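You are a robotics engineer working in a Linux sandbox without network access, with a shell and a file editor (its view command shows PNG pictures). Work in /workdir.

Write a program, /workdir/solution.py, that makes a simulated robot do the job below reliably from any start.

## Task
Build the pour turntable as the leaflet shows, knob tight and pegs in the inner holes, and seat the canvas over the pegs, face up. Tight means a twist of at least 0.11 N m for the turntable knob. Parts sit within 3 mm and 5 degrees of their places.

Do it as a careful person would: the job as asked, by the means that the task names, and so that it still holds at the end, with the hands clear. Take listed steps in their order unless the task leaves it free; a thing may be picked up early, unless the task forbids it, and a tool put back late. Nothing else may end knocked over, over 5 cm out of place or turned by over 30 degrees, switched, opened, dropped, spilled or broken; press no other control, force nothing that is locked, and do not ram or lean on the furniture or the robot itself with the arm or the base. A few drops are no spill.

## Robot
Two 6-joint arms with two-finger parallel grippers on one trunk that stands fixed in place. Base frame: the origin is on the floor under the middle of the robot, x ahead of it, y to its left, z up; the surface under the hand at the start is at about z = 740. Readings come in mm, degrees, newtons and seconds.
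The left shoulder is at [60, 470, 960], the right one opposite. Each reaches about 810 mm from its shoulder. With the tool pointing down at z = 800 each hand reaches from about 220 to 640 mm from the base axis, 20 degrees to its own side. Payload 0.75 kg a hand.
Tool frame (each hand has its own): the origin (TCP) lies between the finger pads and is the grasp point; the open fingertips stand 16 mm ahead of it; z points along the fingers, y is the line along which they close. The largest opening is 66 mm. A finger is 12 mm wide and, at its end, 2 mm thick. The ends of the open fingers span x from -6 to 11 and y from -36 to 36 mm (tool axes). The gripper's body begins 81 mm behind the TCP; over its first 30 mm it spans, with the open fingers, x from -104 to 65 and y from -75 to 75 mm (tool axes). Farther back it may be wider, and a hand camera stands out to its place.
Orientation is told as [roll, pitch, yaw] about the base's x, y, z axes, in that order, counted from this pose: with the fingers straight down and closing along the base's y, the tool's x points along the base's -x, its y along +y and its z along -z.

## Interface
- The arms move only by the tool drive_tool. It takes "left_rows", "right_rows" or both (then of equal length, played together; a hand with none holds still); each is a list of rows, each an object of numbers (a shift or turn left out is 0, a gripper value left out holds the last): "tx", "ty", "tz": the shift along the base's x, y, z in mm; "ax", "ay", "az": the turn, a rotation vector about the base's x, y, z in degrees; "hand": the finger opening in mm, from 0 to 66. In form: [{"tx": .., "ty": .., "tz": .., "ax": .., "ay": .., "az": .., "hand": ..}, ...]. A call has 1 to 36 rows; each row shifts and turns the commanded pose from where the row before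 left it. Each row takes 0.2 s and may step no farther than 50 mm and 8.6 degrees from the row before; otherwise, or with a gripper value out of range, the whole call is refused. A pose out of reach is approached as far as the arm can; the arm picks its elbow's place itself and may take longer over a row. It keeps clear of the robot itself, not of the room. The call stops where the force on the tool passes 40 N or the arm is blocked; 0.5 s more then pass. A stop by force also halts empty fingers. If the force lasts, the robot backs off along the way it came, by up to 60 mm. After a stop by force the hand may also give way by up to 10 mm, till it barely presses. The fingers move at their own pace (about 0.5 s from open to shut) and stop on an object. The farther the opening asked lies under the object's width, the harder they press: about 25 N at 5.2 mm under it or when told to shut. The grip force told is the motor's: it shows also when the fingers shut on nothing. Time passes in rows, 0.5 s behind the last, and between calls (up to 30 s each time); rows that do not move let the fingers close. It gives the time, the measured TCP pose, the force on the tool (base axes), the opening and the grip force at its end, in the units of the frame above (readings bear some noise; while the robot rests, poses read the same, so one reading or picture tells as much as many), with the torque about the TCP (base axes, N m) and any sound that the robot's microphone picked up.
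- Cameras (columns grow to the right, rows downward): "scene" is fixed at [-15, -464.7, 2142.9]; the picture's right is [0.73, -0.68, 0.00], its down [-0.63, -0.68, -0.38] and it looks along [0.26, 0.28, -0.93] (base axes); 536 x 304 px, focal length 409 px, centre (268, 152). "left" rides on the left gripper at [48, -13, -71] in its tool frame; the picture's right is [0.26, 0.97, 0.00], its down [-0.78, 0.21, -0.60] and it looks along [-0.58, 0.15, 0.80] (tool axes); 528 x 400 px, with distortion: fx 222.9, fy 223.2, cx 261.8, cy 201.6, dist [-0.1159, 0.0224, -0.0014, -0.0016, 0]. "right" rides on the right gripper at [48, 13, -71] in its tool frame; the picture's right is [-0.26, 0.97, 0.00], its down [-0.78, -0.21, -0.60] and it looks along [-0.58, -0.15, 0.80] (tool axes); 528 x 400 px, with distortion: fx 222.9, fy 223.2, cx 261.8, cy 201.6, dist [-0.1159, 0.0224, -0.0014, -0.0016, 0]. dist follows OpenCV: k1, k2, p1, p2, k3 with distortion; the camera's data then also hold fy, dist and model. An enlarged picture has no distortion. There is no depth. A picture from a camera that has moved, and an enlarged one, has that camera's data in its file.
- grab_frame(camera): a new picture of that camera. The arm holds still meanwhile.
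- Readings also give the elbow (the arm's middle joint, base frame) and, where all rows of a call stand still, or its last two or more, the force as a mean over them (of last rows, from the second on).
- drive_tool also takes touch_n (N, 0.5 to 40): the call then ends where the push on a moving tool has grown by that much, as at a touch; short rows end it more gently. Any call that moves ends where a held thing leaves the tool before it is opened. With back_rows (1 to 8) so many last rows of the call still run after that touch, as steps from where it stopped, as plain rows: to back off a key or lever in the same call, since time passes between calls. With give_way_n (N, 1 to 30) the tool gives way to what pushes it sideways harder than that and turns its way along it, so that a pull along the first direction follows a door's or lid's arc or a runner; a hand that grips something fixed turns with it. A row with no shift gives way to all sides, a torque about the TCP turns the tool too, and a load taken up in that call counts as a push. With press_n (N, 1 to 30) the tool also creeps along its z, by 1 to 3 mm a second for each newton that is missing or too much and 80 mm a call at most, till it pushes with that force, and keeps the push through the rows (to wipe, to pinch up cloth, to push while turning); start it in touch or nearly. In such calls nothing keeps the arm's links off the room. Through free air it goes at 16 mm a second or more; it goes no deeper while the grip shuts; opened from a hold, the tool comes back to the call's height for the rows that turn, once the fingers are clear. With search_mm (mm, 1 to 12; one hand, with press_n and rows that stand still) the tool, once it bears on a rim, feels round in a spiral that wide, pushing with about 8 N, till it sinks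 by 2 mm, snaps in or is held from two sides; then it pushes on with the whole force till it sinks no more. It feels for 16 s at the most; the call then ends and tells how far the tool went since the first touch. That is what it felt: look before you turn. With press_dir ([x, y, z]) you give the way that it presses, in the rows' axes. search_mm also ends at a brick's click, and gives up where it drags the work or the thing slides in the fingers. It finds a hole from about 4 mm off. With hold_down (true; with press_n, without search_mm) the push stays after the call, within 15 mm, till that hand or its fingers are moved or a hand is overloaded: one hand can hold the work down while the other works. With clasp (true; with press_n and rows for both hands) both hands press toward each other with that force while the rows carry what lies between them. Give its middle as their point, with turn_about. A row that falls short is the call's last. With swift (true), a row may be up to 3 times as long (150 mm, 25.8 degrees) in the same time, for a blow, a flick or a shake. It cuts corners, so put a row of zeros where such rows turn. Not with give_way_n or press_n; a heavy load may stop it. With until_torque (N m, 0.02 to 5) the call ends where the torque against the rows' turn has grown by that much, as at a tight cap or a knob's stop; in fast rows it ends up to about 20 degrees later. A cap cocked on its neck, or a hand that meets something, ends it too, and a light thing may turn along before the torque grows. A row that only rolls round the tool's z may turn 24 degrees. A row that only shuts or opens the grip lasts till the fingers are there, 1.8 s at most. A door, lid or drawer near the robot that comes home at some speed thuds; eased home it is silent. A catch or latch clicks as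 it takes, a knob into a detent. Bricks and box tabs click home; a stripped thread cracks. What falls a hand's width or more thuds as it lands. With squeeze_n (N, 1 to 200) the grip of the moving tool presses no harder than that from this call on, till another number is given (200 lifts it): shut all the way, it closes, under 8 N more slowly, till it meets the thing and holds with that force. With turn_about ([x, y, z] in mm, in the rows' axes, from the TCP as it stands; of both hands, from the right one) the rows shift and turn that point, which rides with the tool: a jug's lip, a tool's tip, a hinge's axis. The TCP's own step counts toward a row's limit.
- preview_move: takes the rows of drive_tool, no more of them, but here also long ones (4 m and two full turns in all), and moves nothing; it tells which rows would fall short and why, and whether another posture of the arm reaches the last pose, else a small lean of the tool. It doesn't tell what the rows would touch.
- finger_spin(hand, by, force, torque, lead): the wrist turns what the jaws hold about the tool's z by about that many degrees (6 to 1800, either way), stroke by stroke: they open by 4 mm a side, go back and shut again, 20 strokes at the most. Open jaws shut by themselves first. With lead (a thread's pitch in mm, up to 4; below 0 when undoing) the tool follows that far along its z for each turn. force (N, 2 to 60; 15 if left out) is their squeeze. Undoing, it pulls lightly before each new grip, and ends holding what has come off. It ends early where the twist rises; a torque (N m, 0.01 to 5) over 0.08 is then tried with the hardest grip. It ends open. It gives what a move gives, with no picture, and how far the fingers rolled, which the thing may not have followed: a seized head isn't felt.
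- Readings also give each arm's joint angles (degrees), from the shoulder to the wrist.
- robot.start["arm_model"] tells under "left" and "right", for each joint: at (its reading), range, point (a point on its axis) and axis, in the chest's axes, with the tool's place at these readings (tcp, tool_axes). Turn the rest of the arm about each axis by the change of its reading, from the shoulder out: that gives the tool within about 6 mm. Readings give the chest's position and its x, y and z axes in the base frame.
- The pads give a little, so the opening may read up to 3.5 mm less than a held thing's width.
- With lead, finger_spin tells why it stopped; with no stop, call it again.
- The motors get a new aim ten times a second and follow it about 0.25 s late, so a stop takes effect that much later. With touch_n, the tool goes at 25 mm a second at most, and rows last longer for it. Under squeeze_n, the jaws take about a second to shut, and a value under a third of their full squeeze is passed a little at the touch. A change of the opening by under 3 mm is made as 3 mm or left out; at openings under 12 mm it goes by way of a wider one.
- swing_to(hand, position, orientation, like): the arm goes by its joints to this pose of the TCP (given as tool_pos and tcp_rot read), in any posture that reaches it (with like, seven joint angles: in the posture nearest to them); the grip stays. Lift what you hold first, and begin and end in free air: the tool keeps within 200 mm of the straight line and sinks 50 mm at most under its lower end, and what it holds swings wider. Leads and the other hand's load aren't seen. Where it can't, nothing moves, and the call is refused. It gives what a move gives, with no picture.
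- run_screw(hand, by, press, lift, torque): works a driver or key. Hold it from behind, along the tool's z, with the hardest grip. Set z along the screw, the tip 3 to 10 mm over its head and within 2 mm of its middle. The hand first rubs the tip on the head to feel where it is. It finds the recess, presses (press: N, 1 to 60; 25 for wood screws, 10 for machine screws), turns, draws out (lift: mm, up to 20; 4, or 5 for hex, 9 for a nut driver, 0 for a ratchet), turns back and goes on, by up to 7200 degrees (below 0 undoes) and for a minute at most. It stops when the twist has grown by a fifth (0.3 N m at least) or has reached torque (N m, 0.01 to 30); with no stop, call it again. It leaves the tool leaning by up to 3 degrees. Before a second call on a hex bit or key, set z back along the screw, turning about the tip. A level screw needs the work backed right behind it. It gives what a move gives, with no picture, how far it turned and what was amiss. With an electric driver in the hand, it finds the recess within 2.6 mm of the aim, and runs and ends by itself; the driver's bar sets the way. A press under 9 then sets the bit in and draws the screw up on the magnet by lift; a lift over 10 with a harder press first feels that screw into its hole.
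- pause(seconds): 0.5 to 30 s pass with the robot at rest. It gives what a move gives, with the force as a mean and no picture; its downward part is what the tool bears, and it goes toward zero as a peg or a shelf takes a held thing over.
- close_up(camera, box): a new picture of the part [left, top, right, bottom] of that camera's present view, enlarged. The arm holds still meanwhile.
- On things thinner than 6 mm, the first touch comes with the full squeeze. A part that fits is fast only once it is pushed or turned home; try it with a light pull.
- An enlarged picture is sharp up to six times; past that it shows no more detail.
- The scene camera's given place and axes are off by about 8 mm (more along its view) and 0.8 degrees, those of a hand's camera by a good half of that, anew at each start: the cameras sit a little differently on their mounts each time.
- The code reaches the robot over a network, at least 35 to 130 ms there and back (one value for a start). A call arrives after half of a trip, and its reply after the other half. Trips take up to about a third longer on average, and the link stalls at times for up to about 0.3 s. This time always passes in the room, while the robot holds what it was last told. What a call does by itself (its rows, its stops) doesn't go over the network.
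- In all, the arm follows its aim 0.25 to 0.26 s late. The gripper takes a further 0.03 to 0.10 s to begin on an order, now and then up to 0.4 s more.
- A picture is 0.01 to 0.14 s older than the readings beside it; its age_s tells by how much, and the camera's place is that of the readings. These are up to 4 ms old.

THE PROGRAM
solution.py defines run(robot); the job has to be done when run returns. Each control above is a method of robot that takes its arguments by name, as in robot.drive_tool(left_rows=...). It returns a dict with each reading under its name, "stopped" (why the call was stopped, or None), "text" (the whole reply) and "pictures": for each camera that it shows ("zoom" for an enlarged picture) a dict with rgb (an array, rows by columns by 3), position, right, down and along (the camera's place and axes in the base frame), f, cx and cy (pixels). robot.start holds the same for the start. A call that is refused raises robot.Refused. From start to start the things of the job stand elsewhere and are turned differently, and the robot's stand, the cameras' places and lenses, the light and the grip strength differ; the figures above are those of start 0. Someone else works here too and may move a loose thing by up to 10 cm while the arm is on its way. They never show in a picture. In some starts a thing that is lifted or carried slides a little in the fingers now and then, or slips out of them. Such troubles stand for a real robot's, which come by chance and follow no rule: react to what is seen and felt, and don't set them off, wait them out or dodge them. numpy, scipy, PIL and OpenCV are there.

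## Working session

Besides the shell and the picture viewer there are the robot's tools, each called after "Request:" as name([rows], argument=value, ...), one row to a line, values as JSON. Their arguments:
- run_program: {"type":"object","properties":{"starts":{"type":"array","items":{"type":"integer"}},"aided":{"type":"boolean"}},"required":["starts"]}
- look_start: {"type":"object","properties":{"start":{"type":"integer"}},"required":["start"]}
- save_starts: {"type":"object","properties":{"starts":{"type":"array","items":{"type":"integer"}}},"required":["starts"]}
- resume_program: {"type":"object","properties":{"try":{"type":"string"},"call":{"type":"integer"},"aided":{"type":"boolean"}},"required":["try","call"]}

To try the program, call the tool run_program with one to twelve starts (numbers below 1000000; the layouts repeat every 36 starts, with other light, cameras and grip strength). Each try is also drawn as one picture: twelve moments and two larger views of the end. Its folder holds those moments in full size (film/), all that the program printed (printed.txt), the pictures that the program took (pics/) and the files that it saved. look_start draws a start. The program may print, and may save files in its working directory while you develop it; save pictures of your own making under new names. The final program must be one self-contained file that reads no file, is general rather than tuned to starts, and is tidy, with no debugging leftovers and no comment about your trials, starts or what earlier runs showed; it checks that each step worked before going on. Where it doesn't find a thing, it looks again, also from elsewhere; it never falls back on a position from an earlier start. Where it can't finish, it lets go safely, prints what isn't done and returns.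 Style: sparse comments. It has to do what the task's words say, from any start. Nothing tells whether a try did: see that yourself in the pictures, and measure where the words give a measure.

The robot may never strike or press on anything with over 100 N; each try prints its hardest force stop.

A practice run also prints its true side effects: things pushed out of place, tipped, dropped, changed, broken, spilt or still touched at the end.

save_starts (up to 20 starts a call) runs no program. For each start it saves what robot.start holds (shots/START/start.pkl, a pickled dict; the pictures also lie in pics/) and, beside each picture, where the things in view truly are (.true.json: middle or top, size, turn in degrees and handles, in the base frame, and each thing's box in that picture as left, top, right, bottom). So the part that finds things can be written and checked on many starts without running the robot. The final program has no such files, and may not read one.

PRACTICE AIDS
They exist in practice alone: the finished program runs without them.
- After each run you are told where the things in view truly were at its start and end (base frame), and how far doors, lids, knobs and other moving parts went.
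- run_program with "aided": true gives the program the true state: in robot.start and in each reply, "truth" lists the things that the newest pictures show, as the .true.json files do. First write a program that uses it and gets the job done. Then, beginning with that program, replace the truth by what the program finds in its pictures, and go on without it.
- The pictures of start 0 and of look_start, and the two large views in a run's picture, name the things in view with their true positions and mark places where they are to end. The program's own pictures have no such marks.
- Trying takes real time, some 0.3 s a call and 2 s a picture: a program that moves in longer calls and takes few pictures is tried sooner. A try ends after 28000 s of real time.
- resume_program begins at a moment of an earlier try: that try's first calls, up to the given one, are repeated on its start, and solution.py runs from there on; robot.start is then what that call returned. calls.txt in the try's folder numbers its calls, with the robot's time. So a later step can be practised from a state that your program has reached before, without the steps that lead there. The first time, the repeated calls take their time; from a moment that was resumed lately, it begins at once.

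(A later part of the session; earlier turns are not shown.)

Request:
run_program(starts=[8,76,86,57,51,47,20,36], aided=true)

```text
start 8: the program ran to its end; ended at 878 s after 699 calls; force stops 0; side effects: none; picture: runs/035_start8/film.png
truly, at the start (base frame, mm): turntable base middle [507.0, -11.0, 790.0], turned -78.0 degrees; thrust bearing middle [412.0, -165.0, 746.0], turned -25.0 degrees; turntable hub middle [323.0, -325.0, 756.0], turned -87.0 degrees; blue turntable arm middle [220.0, -387.0, 746.0], turned -96.0 degrees; silver turntable arm middle [479.0, -507.0, 746.0], turned 159.0 degrees; brass collar middle [329.0, -69.0, 746.0], turned -90.0 degrees; canvas peg middle [256.0, 412.0, 762.0], turned -47.0 degrees; canvas peg middle [235.0, 285.0, 767.0], turned -90.0 degrees; canvas peg middle [235.0, 235.0, 767.0], turned -90.0 degrees; canvas peg middle [362.0, 118.0, 762.0], turned -161.0 degrees; class canvas middle [415.0, 260.0, 793.0], turned -90.0 degrees; turntable knob middle [271.0, -176.0, 747.0], turned -130.0 degrees
truly, at the end (base frame, mm): turntable base middle [370.0, -39.0, 790.0], turned -92.0 degrees; thrust bearing middle [359.0, -16.0, 772.0], turned 62.0 degrees; turntable hub middle [323.0, -325.0, 756.0], turned -87.0 degrees; blue turntable arm middle [220.0, -387.0, 746.0], turned -96.0 degrees; silver turntable arm middle [479.0, -507.0, 746.0], turned 159.0 degrees; brass collar middle [345.0, -215.0, 746.0], turned 180.0 degrees; canvas peg middle [256.0, 412.0, 762.0], turned -47.0 degrees; canvas peg middle [235.0, 285.0, 767.0], turned -90.0 degrees; canvas peg middle [235.0, 235.0, 767.0], turned -90.0 degrees; canvas peg middle [362.0, 118.0, 762.0], turned -161.0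 degrees; class canvas middle [415.0, 260.0, 793.0], turned -90.0 degrees; turntable knob middle [271.0, -176.0, 747.0], turned -130.0 degrees
Trying again: the hand did not get down to the collar.
Trying again: the hand did not get down to the collar.
Trying again: the hand did not get down to the collar.
Trying again: the hand did not get down to the collar.
Trying again: the hand did not get down to the collar.
Trying again: the bearing does not go into its place.
Trying again: the bearing does not go into its place.
Trying again: the bearing cannot be made out in the fingers.
Trying again: the bearing is no longer where it was.
Trying again: the bearing is not on the turntable.
Stopped: the bearing is nowhere to be seen. Not done: fitting the bearing, fitting the hub, fitting the blue arm, fitting the silver arm, fitting the collar, tightening the knob, setting the pegs, seating the canvas.

start 76: the program ran to its end; ended at 784 s after 471 calls; force stops 0; side effects: none; picture: runs/035_start76/film.png
truly, at the start (base frame, mm): turntable base middle [434.0, 68.0, 790.0], turned -120.0 degrees; thrust bearing middle [635.0, -97.0, 746.0], turned 55.0 degrees; turntable hub middle [435.0, -163.0, 756.0], turned 85.0 degrees; blue turntable arm middle [234.0, -262.0, 746.0], turned -99.0 degrees; silver turntable arm middle [305.0, -250.0, 746.0], turned -90.0 degrees; brass collar middle [494.0, -263.0, 746.0], turned -91.0 degrees; canvas peg middle [275.0, 506.0, 762.0], turned -16.0 degrees; canvas peg middle [273.0, 312.0, 762.0], turned -138.0 degrees; canvas peg middle [264.0, 265.0, 762.0], turned -118.0 degrees; canvas peg middle [294.0, 83.0, 762.0], turned -139.0 degrees; class canvas middle [415.0, 360.0, 793.0], turned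 -90.0 degrees; turntable knob middle [256.0, -23.0, 747.0], turned -94.0 degrees; turntable leaflet middle [691.0, 164.0, 873.0], turned -89.0 degrees
truly, at the end (base frame, mm): turntable base middle [401.0, -59.0, 790.0], turned -112.0 degrees; turntable hub middle [401.0, -59.0, 797.0], turned 88.0 degrees; blue turntable arm middle [234.0, -262.0, 746.0], turned -99.0 degrees; silver turntable arm middle [305.0, -250.0, 746.0], turned -90.0 degrees; brass collar middle [494.0, -263.0, 746.0], turned -91.0 degrees; canvas peg middle [275.0, 506.0, 762.0], turned -16.0 degrees; canvas peg middle [273.0, 312.0, 762.0], turned -138.0 degrees; canvas peg middle [264.0, 265.0, 762.0], turned -118.0 degrees; canvas peg middle [294.0, 83.0, 762.0], turned -139.0 degrees; class canvas middle [415.0, 360.0, 793.0], turned -90.0 degrees; turntable knob middle [256.0, -23.0, 747.0], turned -94.0 degrees
Trying again: the bearing is no longer where it was.
Trying again: the blue arm could not be made out.
Trying again: the blue arm could not be made out.
Trying again: the blue arm could not be made out.
Trying again: the blue arm could not be made out.
Trying again: the blue arm could not be made out.
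Stopped: the blue arm could not be made out. Not done: fitting the blue arm, fitting the silver arm, fitting the collar, tightening the knob, setting the pegs, seating the canvas.

start 86: the program ran to its end; ended at 1324 s after 969 calls; force stops 0; side effects: none; picture: runs/035_start86/film.png
truly, at the start (base frame, mm): turntable base middle [341.0, 47.0, 790.0], turned 172.0 degrees; thrust bearing middle [536.0, -293.0, 746.0], turned 38.0 degrees; turntable hub middle [476.0, -165.0, 756.0], turned 76.0 degrees; blue turntable arm middle [267.0, -353.0, 746.0], turned 76.0 degrees; silver turntable arm middle [590.0, -151.0, 746.0], turned 92.0 degrees; brass collar middle [214.0, -85.0, 746.0], turned -6.0 degrees; canvas peg middle [284.0, 495.0, 762.0], turned 91.0 degrees; canvas peg middle [280.0, 404.0, 762.0], turned 178.0 degrees; canvas peg middle [285.0, 329.0, 762.0], turned 25.0 degrees; canvas peg middle [265.0, 172.0, 762.0], turned 71.0 degrees; class canvas middle [415.0, 360.0, 793.0], turned -90.0 degrees; turntable knob middle [546.0, 51.0, 747.0], turned -82.0 degrees
truly, at the end (base frame, mm): turntable base middle [361.0, -2.0, 790.0], turned 148.0 degrees; blue turntable arm middle [360.0, -1.0, 813.0], turned -131.0 degrees; silver turntable arm middle [361.0, -1.0, 813.0], turned 138.0 degrees; canvas peg middle [292.0, 60.0, 830.0], turned -32.0 degrees; class canvas middle [360.0, -1.0, 852.0], turned -86.0 degrees; turntable knob middle [361.0, -2.0, 839.0], turned 18.0 degrees
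The turntable is built and the canvas is seated.

start 57: the program ran to its end; ended at 1121 s after 813 calls; force stops 0; side effects: none; picture: runs/035_start57/film.png
truly, at the start (base frame, mm): turntable base middle [557.0, -82.0, 790.0], turned 91.0 degrees; thrust bearing middle [494.0, -532.0, 746.0], turned 70.0 degrees; turntable hub middle [545.0, -308.0, 756.0], turned -76.0 degrees; blue turntable arm middle [311.0, -428.0, 746.0], turned -89.0 degrees; silver turntable arm middle [350.0, -439.0, 746.0], turned -89.0 degrees; brass collar middle [258.0, -463.0, 746.0], turned -159.0 degrees; canvas peg middle [322.0, 336.0, 762.0], turned -178.0 degrees; canvas peg middle [346.0, 176.0, 751.0], turned 91.0 degrees; canvas peg middle [285.0, 135.0, 767.0], turned -90.0 degrees; canvas peg middle [352.0, -149.0, 762.0], turned 73.0 degrees; class canvas middle [465.0, 160.0, 793.0], turned -90.0 degrees; turntable knob middle [557.0, -538.0, 747.0], turned -116.0 degrees
truly, at the end (base frame, mm): turntable base middle [471.0, -119.0, 790.0], turned 48.0 degrees; turntable hub middle [471.0, -119.0, 797.0], turned -45.0 degrees; blue turntable arm middle [471.0, -119.0, 813.0], turned 135.0 degrees; silver turntable arm middle [471.0, -119.0, 813.0], turned -135.0 degrees; canvas peg middle [406.0, -54.0, 830.0], turned 75.0 degrees; canvas peg middle [536.0, -54.0, 832.0], turned -87.0 degrees; canvas peg middle [536.0, -185.0, 830.0], turned 143.0 degrees; canvas peg middle [406.0, -184.0, 830.0], turned 178.0 degrees; class canvas middle [471.0, -119.0, 852.0], turned -90.0 degrees
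The turntable is built and the canvas is seated.

start 51: the program ran to its end; ended at 279 s after 76 calls; force stops 0; side effects: none; picture: runs/035_start51/film.png
truly, at the start (base frame, mm): turntable base middle [539.0, -18.0, 790.0], turned -150.0 degrees; thrust bearing middle [494.0, -536.0, 746.0], turned 65.0 degrees; turntable hub middle [632.0, -232.0, 756.0], turned -92.0 degrees; blue turntable arm middle [422.0, -407.0, 746.0], turned 98.0 degrees; silver turntable arm middle [669.0, -462.0, 746.0], turned -128.0 degrees; brass collar middle [521.0, -387.0, 746.0], turned -140.0 degrees; canvas peg middle [497.0, 380.0, 762.0], turned -38.0 degrees; canvas peg middle [434.0, 242.0, 762.0], turned 9.0 degrees; canvas peg middle [444.0, 179.0, 751.0], turned -92.0 degrees; canvas peg middle [396.0, -99.0, 762.0], turned 72.0 degrees; class canvas middle [565.0, 210.0, 793.0], turned -90.0 degrees; turntable knob middle [501.0, -467.0, 747.0], turned -162.0 degrees
truly, at the end (base frame, mm): turntable base middle [539.0, -18.0, 790.0], turned -150.0 degrees; thrust bearing middle [494.0, -536.0, 746.0], turned 65.0 degrees; turntable hub middle [632.0, -232.0, 756.0], turned -92.0 degrees; blue turntable arm middle [422.0, -407.0, 746.0], turned 98.0 degrees; silver turntable arm middle [669.0, -462.0, 746.0], turned -128.0 degrees; brass collar middle [521.0, -387.0, 746.0], turned -140.0 degrees; canvas peg middle [497.0, 380.0, 762.0], turned -38.0 degrees; canvas peg middle [434.0, 242.0, 762.0], turned 9.0 degrees; canvas peg middle [444.0, 179.0, 751.0], turned -92.0 degrees; canvas peg middle [396.0, -99.0, 762.0], turned 72.0 degrees; class canvas middle [565.0, 210.0, 793.0], turned -90.0 degrees; turntable knob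 middle [501.0, -467.0, 747.0], turned -162.0 degrees
Trying again: the base is nowhere to be seen.
Trying again: the base is nowhere to be seen.
Stopped: the base is nowhere to be seen. Not done: looking the table over, placing the base, laying the knob ready, fitting the bearing, fitting the hub, fitting the blue arm, fitting the silver arm, fitting the collar, tightening the knob, setting the pegs, seating the canvas.

start 47: the program ran to its end; ended at 1133 s after 847 calls; force stops 0; side effects: none; picture: runs/035_start47/film.png
truly, at the start (base frame, mm): turntable base middle [425.0, 26.0, 790.0], turned 58.0 degrees; thrust bearing middle [241.0, -57.0, 746.0], turned -110.0 degrees; turntable hub middle [466.0, -238.0, 756.0], turned 149.0 degrees; blue turntable arm middle [286.0, -342.0, 746.0], turned -124.0 degrees; silver turntable arm middle [444.0, -500.0, 746.0], turned -8.0 degrees; brass collar middle [506.0, -419.0, 746.0], turned 118.0 degrees; canvas peg middle [261.0, 400.0, 762.0], turned -34.0 degrees; canvas peg middle [287.0, 328.0, 751.0], turned 94.0 degrees; canvas peg middle [235.0, 235.0, 767.0], turned -90.0 degrees; canvas peg middle [223.0, 65.0, 762.0], turned 56.0 degrees; class canvas middle [415.0, 260.0, 793.0], turned -90.0 degrees; turntable knob middle [298.0, -186.0, 747.0], turned 111.0 degrees
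truly, at the end (base frame, mm): turntable base middle [395.0, -21.0, 790.0], turned 40.0 degrees; blue turntable arm middle [396.0, -21.0, 813.0], turned -69.0 degrees; silver turntable arm middle [395.0, -21.0, 813.0], turned 20.0 degrees; canvas peg middle [362.0, 64.0, 830.0], turned -102.0 degrees; canvas peg middle [482.0, 11.0, 830.0], turned 51.0 degrees; class canvas middle [397.0, -20.0, 852.0], turned -114.0 degrees
The turntable is built and the canvas is seated.

start 20: the program ran to its end; ended at 1159 s after 868 calls; force stops 0; side effects: none; picture: runs/035_start20/film.png
truly, at the start (base frame, mm): turntable base middle [454.0, -48.0, 790.0], turned -98.0 degrees; thrust bearing middle [427.0, -384.0, 746.0], turned 42.0 degrees; turntable hub middle [422.0, -280.0, 756.0], turned -90.0 degrees; blue turntable arm middle [239.0, -355.0, 746.0], turned -97.0 degrees; silver turntable arm middle [326.0, -348.0, 746.0], turned -97.0 degrees; brass collar middle [290.0, -124.0, 746.0], turned 94.0 degrees; canvas peg middle [334.0, 433.0, 762.0], turned 63.0 degrees; canvas peg middle [250.0, 409.0, 762.0], turned -29.0 degrees; canvas peg middle [271.0, 238.0, 762.0], turned 94.0 degrees; canvas peg middle [307.0, -42.0, 762.0], turned -49.0 degrees; class canvas middle [415.0, 260.0, 793.0], turned -90.0 degrees; turntable knob middle [466.0, -178.0, 747.0], turned 115.0 degrees; turntable leaflet middle [666.0, -113.0, 873.0], turned -91.0 degrees
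truly, at the end (base frame, mm): turntable base middle [429.0, -59.0, 790.0], turned -111.0 degrees; thrust bearing middle [429.0, -59.0, 775.0], turned 104.0 degrees; turntable hub middle [429.0, -58.0, 797.0], turned 33.0 degrees; blue turntable arm middle [430.0, -59.0, 813.0], turned -56.0 degrees; silver turntable arm middle [430.0, -59.0, 813.0], turned 33.0 degrees; brass collar middle [430.0, -58.0, 825.0], turned -141.0 degrees; canvas peg middle [353.0, -109.0, 830.0], turned 39.0 degrees; canvas peg middle [481.0, -135.0, 830.0], turned -88.0 degrees; canvas peg middle [379.0, 18.0, 830.0], turned 40.0 degrees; canvas peg middle [507.0, -7.0, 830.0], turned 4.0 degrees; class canvas middle [430.0, -59.0, 852.0], turned -101.0 degrees
The turntable is built and the canvas is seated.

start 36: the program ran to its end; ended at 1077 s after 792 calls; force stops 0; side effects: none; picture: runs/035_start36/film.png
truly, at the start (base frame, mm): turntable base middle [501.0, -198.0, 790.0], turned 95.0 degrees; thrust bearing middle [273.0, -528.0, 746.0], turned 94.0 degrees; turntable hub middle [489.0, -374.0, 756.0], turned 75.0 degrees; blue turntable arm middle [374.0, -481.0, 746.0], turned -96.0 degrees; silver turntable arm middle [279.0, -153.0, 746.0], turned 94.0 degrees; brass collar middle [480.0, -493.0, 746.0], turned 42.0 degrees; canvas peg middle [390.0, 360.0, 762.0], turned -59.0 degrees; canvas peg middle [285.0, 185.0, 767.0], turned -90.0 degrees; canvas peg middle [285.0, 135.0, 767.0], turned -90.0 degrees; canvas peg middle [415.0, 15.0, 762.0], turned 83.0 degrees; class canvas middle [465.0, 160.0, 793.0], turned -90.0 degrees; turntable knob middle [490.0, -566.0, 747.0], turned 80.0 degrees; turntable leaflet middle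 [719.0, -207.0, 873.0], turned -90.0 degrees
truly, at the end (base frame, mm): turntable base middle [431.0, -136.0, 790.0], turned 88.0 degrees; turntable hub middle [432.0, -136.0, 797.0], turned 133.0 degrees; blue turntable arm middle [432.0, -136.0, 813.0], turned -136.0 degrees; silver turntable arm middle [432.0, -135.0, 813.0], turned -47.0 degrees; canvas peg middle [369.0, -68.0, 830.0], turned -127.0 degrees; canvas peg middle [494.0, -203.0, 830.0], turned -40.0 degrees; canvas peg middle [499.0, -71.0, 830.0], turned -109.0 degrees; canvas peg middle [366.0, -199.0, 831.0], turned 27.0 degrees; class canvas middle [431.0, -135.0, 852.0], turned -91.0 degrees
The turntable is built and the canvas is seated.
```

```bash
cd /workdir && ls runs | tail -12 && dev/S 035 200 | head -120
```

```text
033_start50
033_start58
033_start7
034_start58
035_start20
035_start36
035_start47
035_start51
035_start57
035_start76
035_start8
035_start86
== 035_start20  868 END t=1159 real=1379 in calls 1255
 171  rub True (-0.3,-0.2,-5.3|0)
 199  move_aside blue arm
 220   see r blue arm share 0.78 n 59 d 128 off 0.1 FAILED
 344  turn_table -29.999999999999996
 407   see r knob share 0.64 n 138 d 170 off 1.9 FAILED
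 630   turn_table 90.0
 707   turn_table 29.999999999999996
 790   see r silver arm no fit FAILED
 794  turn_table 10.0
 862  seated True [ 0.1 -0.   0.1 -0.2  0.3 -2.7] [([430.0, -59.0, 850.0], -101.0, 0), ([429.0, -59.0, 790.0], -111.0, 0)]
 866  seated True [ 0.2  0.1  0.1 -0.1  0.3  0.3] [([430.0, -59.0, 852.0], -101.0, 0), ([429.0, -59.0, 790.0], -111.0, 0)]
== 035_start36  792 END t=1077 real=1340 in calls 1245
 269  see r silver arm share 0.78 n 111 d 123 off 1.7 FAILED
 297  rub True (-0.2,0.5,-0.7|8) (-0.4,0.3,-1.2|5) (-0.4,0.4,-1.1|7) (-0.3,0.4,-1.1|3) (-1.4,-1.1,-2.6|1)
 306  rub True (-0.1,-0.0,-0.8|5) (-0.5,-0.2,-1.0|2) (-0.5,-0.2,-1.0|5) (0.2,-0.0,-1.4|6)
 517   rub True (1.0,-1.2,0.3|4) (-1.0,0.2,-0.4|5) (-1.7,2.1,-4.1|3)
 576   rub True (1.8,0.4,-1.0|7) (-1.8,-0.5,-3.8|3)
 651   see r peg share 0.76 n 43 d 101 off 0.7 FAILED
 659   turn_table 29.999999999999996
 715   rub True (0.6,0.7,-0.8|13) (-0.0,0.3,-1.3|1) (-1.3,1.0,-1.7|1)
 786  seated True [ 0.3 -0.   0.2 -0.3  0.4 -1.7] [([431.0, -135.0, 852.0], -91.0, 0), ([431.0, -136.0, 790.0], 88.0, 0)]
 790  seated True [-0.3  0.3  0.2 -0.3  0.2  0.6] [([431.0, -135.0, 852.0], -91.0, 0), ([431.0, -136.0, 790.0], 88.0, 0)]
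== 035_start47  847 END t=1133 real=1362 in calls 1243
 293  rub True (0.4,0.3,-1.9|9)
 297  rub True (-0.1,0.0,-0.0|7) (-1.3,-1.7,-1.1|-1) (-1.7,-1.9,-3.4|2)
 383  see r knob share 0.78 n 98 d 95 off 1.6 FAILED
 464    see l peg no fit FAILED
 524   move_aside peg
 749  turn_table 10.0
 819  seated False [ 0.6  0.   0.1 -1.  -0.6 -2.9] [([394.0, -21.0, 851.0], -114.0, 0), ([395.0, -21.0, 790.0], 40.0, 0)]
 841  seated True [ 0.3  0.3  0.2  1.2  2.1 -2.1] [([398.0, -20.0, 851.0], -114.0, 0), ([395.0, -21.0, 790.0], 40.0, 0)]
 845  seated True [0.3 0.  0.1 1.2 2.2 0.8] [([397.0, -20.0, 852.0], -114.0, 0), ([395.0, -21.0, 790.0], 40.0, 0)]
== 035_start51   76 END t=279 real=311 in calls 148
  75  TROUBLE the base is nowhere to be seen
== 035_start57  813 END t=1121 real=1421 in calls 1301
 102  rub True (0.4,0.4,-0.2|12) (-1.9,-0.8,-2.6|1)
 176  rub True (0.1,-0.0,0.0|4) (-0.1,-0.1,-0.0|11) (-1.4,-1.0,-1.7|1)
 230  see r blue arm share 0.76 n 146 d 110 off 0.2 FAILED
 529    see l peg no fit FAILED
 529   move_aside peg
 582   see l peg share 0.77 n 80 d 97 off 0.7 FAILED
 588   see l peg share 0.76 n 80 d 97 off 0.5 FAILED
 807  seated True [ 0.1  0.   0.  -0.9  0.3 -1.9] [([471.0, -119.0, 851.0], -90.0, 0), ([471.0, -119.0, 790.0], 48.0, 0)]
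 811  seated True [ 0.2 -0.  -0.1 -0.6  0.4  0.9] [([471.0, -119.0, 852.0], -90.0, 0), ([471.0, -119.0, 790.0], 48.0, 0)]
== 035_start76  471 END t=784 real=702 in calls 505
  43  move_aside hub
  93  STOPPED stopped in row 18 (left hand): the held thing left the tool; the commanded pose is now the measured one
  99   see r base share 0.28 n 176 d 250 off 23.2 FAILED
 101   see r base share 0.56 n 167 d 258 off 29.9 FAILED
 121  STOPPED stopped in row 13 (right hand): the held thing left the tool; the commanded pose is now the measured one
 151  see r bearing share 0.02 n 129 d 149 off 9.0 FAILED
 151  TROUBLE the bearing is no longer where it was
 155   see r bearing share 0.11 n 103 d 151 off 13.6 FAILED
 157   see r bearing share 0.15 n 134 d 196 off 29.1 FAILED
 298   see r blue arm share 0.50 n 268 d 221 off 12.8 FAILED
 300   see r blue arm share 0.44 n 273 d 221 off 13.3 FAILED
 308   see r blue arm share 0.47 n 284 d 213 off 20.3 FAILED
 310   see r blue arm share 0.43 n 259 d 215 off 7.9 FAILED
 318   see r blue arm share 0.45 n 131 d 200 off 31.6 FAILED
 320   see r blue arm share 0.51 n 276 d 219 off 13.2 FAILED
 320   TROUBLE the blue arm could not be made out
 328   see r blue arm share 0.50 n 273 d 220 off 13.1 FAILED
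 330   see r blue arm share 0.46 n 275 d 221 off 13.2 FAILED
 338   see r blue arm share 0.47 n 284 d 211 off 17.3 FAILED
 340   see r blue arm share 0.44 n 251 d 207 off 5.1 FAILED
 348   see r blue arm share 0.46 n 131 d 202 off 31.3 FAILED
 350   see r blue arm share 0.49 n 278 d 212 off 10.8 FAILED
 350   TROUBLE the blue arm could not be made out
 358   see r blue arm share 0.48 n 272 d 221 off 13.0 FAILED
 360   see r blue arm share 0.45 n 274 d 220 off 13.1 FAILED
 368   see r blue arm share 0.47 n 284 d 213 off 18.8 FAILED
 370   see r blue arm share 0.45 n 251 d 207 off 4.5 FAILED
 378   see r blue arm share 0.42 n 131 d 201 off 29.8 FAILED
 380   see r blue arm share 0.48 n 276 d 212 off 12.9 FAILED
 380   TROUBLE the blue arm could not be made out
 388   see r blue arm share 0.47 n 274 d 219 off 13.1 FAILED
 390   see r blue arm share 0.44 n 273 d 220 off 13.2 FAILED
 398   see r blue arm share 0.47 n 284 d 210 off 17.1 FAILED
 400   see r blue arm share 0.44 n 259 d 216 off 8.3 FAILED
 408   see r blue arm share 0.47 n 131 d 200 off 31.9 FAILED
 410   see r blue arm share 0.51 n 280 d 203 off 15.7 FAILED
 410   TROUBLE the blue arm could not be made out
 418   see r blue arm share 0.43 n 286 d 215 off 2.0 FAILED
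 420   see r blue arm share 0.42 n 291 d 214 off 1.9 FAILED
 428   see r blue arm share 0.48 n 284 d 214 off 20.6 FAILED
 430   see r blue arm share 0.44 n 251 d 205 off 5.6 FAILED
 438   see r blue arm share 0.42 n 131 d 200 off 31.6 FAILED
 440   see r blue arm share 0.48 n 292 d 216 off 11.7 FAILED
 440   TROUBLE the blue arm could not be made out
 448   see r blue arm share 0.46 n 273 d 219 off 13.2 FAILED
 450   see r blue arm share 0.44 n 273 d 221 off 13.2 FAILED
 458   see r blue arm share 0.46 n 291 d 217 off 5.7 FAILED
 460   see r blue arm share 0.44 n 259 d 214 off 4.5 FAILED
 468   see r blue arm share 0.45 n 131 d 201 off 30.7 FAILED
 470   see r blue arm share 0.52 n 276 d 220 off 13.1 FAILED
 470   TROUBLE the blue arm could not be made out
== 035_start8  699 END t=878 real=827 in calls 694
  42  move_aside collar
  58   TROUBLE the hand did not get down to the collar
  58  move_aside collar
  76   TROUBLE the hand did not get down to the collar
  76  move_aside collar
  94   TROUBLE the hand did not get down to the collar
  94  move_aside collar
 113   TROUBLE the hand did not get down to the collar
 113  move_aside collar
 131   TROUBLE the hand did not get down to the collar
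 131  move_aside collar
 151   see r collar share 0.61 n 96 d 112 off 3.1 FAILED
 204  see r bearing share 0.59 n 107 d 110 off 5.6 FAILED
 311  see r bearing share 0.66 n 100 d 113 off 2.9 FAILED
 419  see r bearing share 0.62 n 107 d 110 off 4.8 FAILED
 493  rub True (1.2,0.8,-1.1|7) (0.8,0.5,-1.5|6)
 535  rub False (0.1,0.1,-0.1|8) (-0.2,-0.3,-0.1|9) (-0.9,-0.8,0.1|4) (0.3,0.0,-0.1|7) (-0.3,-0.8,-0.0|7) (-0.0,-0.2,-0.1|6) (0.2,0.5,-0.2|7) (-0.3,-0.5,-0.0|6) (-1.2,-0.7,0.1|5) (-0.7,-0.8,-0.0|8) (-
 541  see r bearing share 0.31 n 105 d 104 off 2.5 FAILED
 542  see r bearing share 0.34 n 95 d 107 off 8.6 FAILED
 545  see r bearing share 0.31 n 105 d 103 off 2.0 FAILED
 546  see r bearing share 0.35 n 101 d 105 off 3.4 FAILED
 572  rub False (0.3,0.3,-0.0|7) (-0.3,-0.3,0.1|6) (-0.6,-0.4,0.1|4) (-0.5,-0.3,-0.0|5) (-0.2,-0.2,-0.0|8) (1.6,1.4,-0.1|8) (2.0,1.4,-0.1|6) (-0.0,-0.5,0.1|5) (-0.7,-0.3,0.2|7) (-0.3,-0.6,0.1|9) (-1.1
```

```bash
cd /workdir && wc -l src/*.py && cat src/d_survey.py
```

```text
   137 src/a_math.py
   132 src/b_vision.py
   184 src/c_shapes.py
   134 src/d_survey.py
   148 src/e_world.py
   245 src/f_arm.py
   364 src/g_worker.py
   293 src/h_handle.py
   385 src/i_job.py
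   204 src/j_canvas.py
  2226 total


# ---------------------------------------------------------------- finding things on the table

CELL, CORNER, MAP_SIZE, MAP_Z = 2.0, np.array([150.0, -760.0]), (375, 690), TABLE + 12
# Log red and log blue over green, counted from the table's colour.
COLOURS = {'table': (0, 0), 'teal': (-0.3, 0.2), 'blue': (-0.7, 0.65), 'orange': (0.85, -0.5),
           'brass': (0.3, -0.7), 'wood': (0.39, -0.24), 'grey': (0.09, 0.13)}
# Colour, length, width (none if round) and height of what shows from above.
LOOKS = {'canvas': ('white', 203, 203, 60), 'base': ('teal', 160, 0, 15), 'hub': ('orange', 110, 0, 8),
         'blue arm': ('blue', 260, 21, 9), 'silver arm': ('white', 260, 21, 10), 'rack': ('wood', 200, 32, 12),
         'collar': ('brass', 26, 0, 9), 'knob': ('dark', 35, 0, 9), 'bearing': ('white', 34, 0, 11),
         'peg': ('white', 24, 0, 24)}


def tones(rgb):
    """Colour and brightness against the table's, or None where no table shows."""
    log = np.log(cv2.GaussianBlur(rgb.astype(np.float32), (0, 0), 0.8) + 3)
    red, blue, light = log[..., 0] - log[..., 1], log[..., 2] - log[..., 1], log.max(2)
    table = (np.abs(red + blue + 0.26) < 0.14) & (np.abs(red + 0.03) < 0.2) & (light > 4)
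    if table.mean() < 0.05:
        return None
    out = np.dstack([red, blue, light])
    return out - np.median(out[table], axis=0)


def patch(length, width, yaw, reach, x=0.0):
    u, v = np.mgrid[-reach:reach + 1, -reach:reach + 1] * CELL
    u, v = u * np.cos(yaw) + v * np.sin(yaw) - x, v * np.cos(yaw) - u * np.sin(yaw)
    inside = np.minimum(length / 2 - np.abs(u), width / 2 - np.abs(v)) if width else length / 2 - np.hypot(u, v)
    return np.clip(inside / CELL + 0.5, 0, 1).astype(np.float32)


def mean_over(image, area):
    return cv2.filter2D(image, -1, area / area.sum(), borderType=cv2.BORDER_CONSTANT)


class TableMap:
    """The table from above, sorted by colour, made of pictures that were taken from one place."""

    def __init__(self, pictures, camera):
        self.eye = camera[:3, 3]
        xy = np.moveaxis(np.indices(MAP_SIZE), 0, -1) * CELL + CORNER
        self.points = np.dstack([xy, np.full(MAP_SIZE, MAP_Z)])
        tone, self.seen = np.zeros(MAP_SIZE + (3,), np.float32), np.zeros(MAP_SIZE, bool)
        C = apply(inv(camera), self.points)
        for picture in pictures:
            uv, toned = picture.project(C), tones(picture.rgb)
            if toned is not None:
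                inside = picture.holds(uv, 1) & (C[..., 2] > 1)
                tone[inside] = cv2.remap(toned, uv.astype(np.float32), None, cv2.INTER_LINEAR)[inside]
                self.seen |= inside
        nearest = np.argmin([norm(tone[..., :2] - colour) for colour in COLOURS.values()], axis=0)
        self.light = np.ascontiguousarray(tone[..., 2])
        masks = {name: nearest == k for k, name in enumerate(COLOURS)}
        masks['dark'] = (masks['grey'] | masks['table']) & (self.light < -0.42)
        masks['white'] = masks['grey'] & (self.light > -0.3)
        masks['table'] &= ~masks['dark'] & self.seen
        masks['orange'] |= masks['wood']
        top = cv2.findNonZero(cv2.morphologyEx(masks['table'].astype(np.uint8), cv2.MORPH_OPEN, np.ones((15, 15))))
        if top is not None:
            self.seen &= cv2.fillConvexPoly(np.zeros(MAP_SIZE, np.uint8), cv2.convexHull(top), 1) > 0
        self.masks = {name: (mask & self.seen).astype(np.float32) for name, mask in masks.items()}

    def blank(self, shape, T, grow=4.0, ground=True):
        """Leave out what a known thing covers."""
        P = apply(inv(T), self.points[::2, ::2].reshape(-1, 3))
        eye = apply(inv(T), self.eye)
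        near = norm(np.cross(unit(P - eye), eye)) < shape.radius + grow
        covered = np.zeros(len(P), np.uint8)
        covered[near] = shape.hides(eye, P[near] + (P[near] - eye) * 11 / (self.eye[2] - MAP_Z), grow)
        self.wipe(cv2.resize(covered.reshape(self.points[::2, ::2].shape[:2]), MAP_SIZE[::-1]) > 0, ground)

    def blank_clutter(self):
        """Leave out everything big that is still there."""
        other = (self.seen & (self.masks['table'] == 0) & (self.masks['wood'] == 0)).astype(np.uint8)
        big = cv2.morphologyEx(other, cv2.MORPH_OPEN, cv2.getStructuringElement(cv2.MORPH_ELLIPSE, (37, 37)))
        self.wipe(cv2.dilate(big, np.ones((21, 21))) > 0, False)

    def wipe(self, covered, ground):
        for name, mask in self.masks.items():
            mask[covered] = ground and name == 'table'
        self.seen[covered] &= ground

    def pose_at(self, score, yaw, height):
        i, j = np.unravel_index(score.argmax(), score.shape)
        p = self.eye + (self.points[i, j] - self.eye) * (self.eye[2] - TABLE - height) / (self.eye[2] - MAP_Z)
        return shift(p[0], p[1], TABLE) @ spin(z=yaw)

    def leaflet(self):
        """The pose of the middle of the leaflet's front edge."""
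        other = (self.seen & (self.masks['table'] == 0)).astype(np.float32)
        best = (0.6, None)
        for yaw in np.arange(-24, 25, 3) * DEG:
            inside = patch(40, 420, yaw, 125, 20)
            score = (mean_over(other, inside) - 0.5 * mean_over(other, patch(16, 420, yaw, 125, -8))
                     - 0.5 * mean_over(other, patch(40, 470, yaw, 125, 20) - inside)) * (self.points[..., 0] > 450)
            if score.max() > best[0]:
                best = (score.max(), self.pose_at(score, yaw, 3))
        return best[1]

    def find(self, kind):
        """Score and pose of the best match for that kind of thing."""
        colour, length, width, height = LOOKS[kind]
        scale = (self.eye[2] - MAP_Z) / (self.eye[2] - TABLE - height)
        length, width, mask = length * scale, width * scale, self.masks[colour]
        reach = int(np.hypot(length, width) / 2 / CELL) + 9
        yaws = [0] if not width else np.arange(-45, 45, 3) if width == length else np.arange(-90, 90, 3)
        best = (0, None)
        for yaw in np.array(yaws) * DEG:
            inside = patch(length, width, yaw, reach)
            around = patch(length + 20, width and width + 20, yaw, reach) - inside
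            score = mean_over(mask, inside) - mean_over(mask + ~self.seen, around)
            if kind == 'bearing':
                bore = patch(8, 0, 0, reach)
                depth = mean_over(self.light, inside - patch(14, 0, 0, reach)) - mean_over(self.light, bore)
                score = (score + 0.1) * np.clip(depth / 0.35, 0, 1)
            if length < 50:
                ground = self.masks['table'] + self.masks['wood']
                score *= np.clip(mean_over(ground, patch(length + 40, 0, 0, reach + 5) - np.pad(inside, 5)) / 0.55, 0, 1)
            if score.max() > best[0]:
                best = (score.max(), self.pose_at(score, yaw, height))
        return best

    def take(self, kind):
        """Find a thing and leave it out from then on."""
        score, T = self.find(kind)
        if score < (0.3 if kind == 'peg' else 0.45):
            return None
        if kind == 'canvas':
            T = T @ shift(z=CANVAS_REST)
        if kind != 'rack':
            self.blank(SHAPES[kind], T, 5.0 if kind in ('peg', 'canvas') else 3.0)
        return T
```

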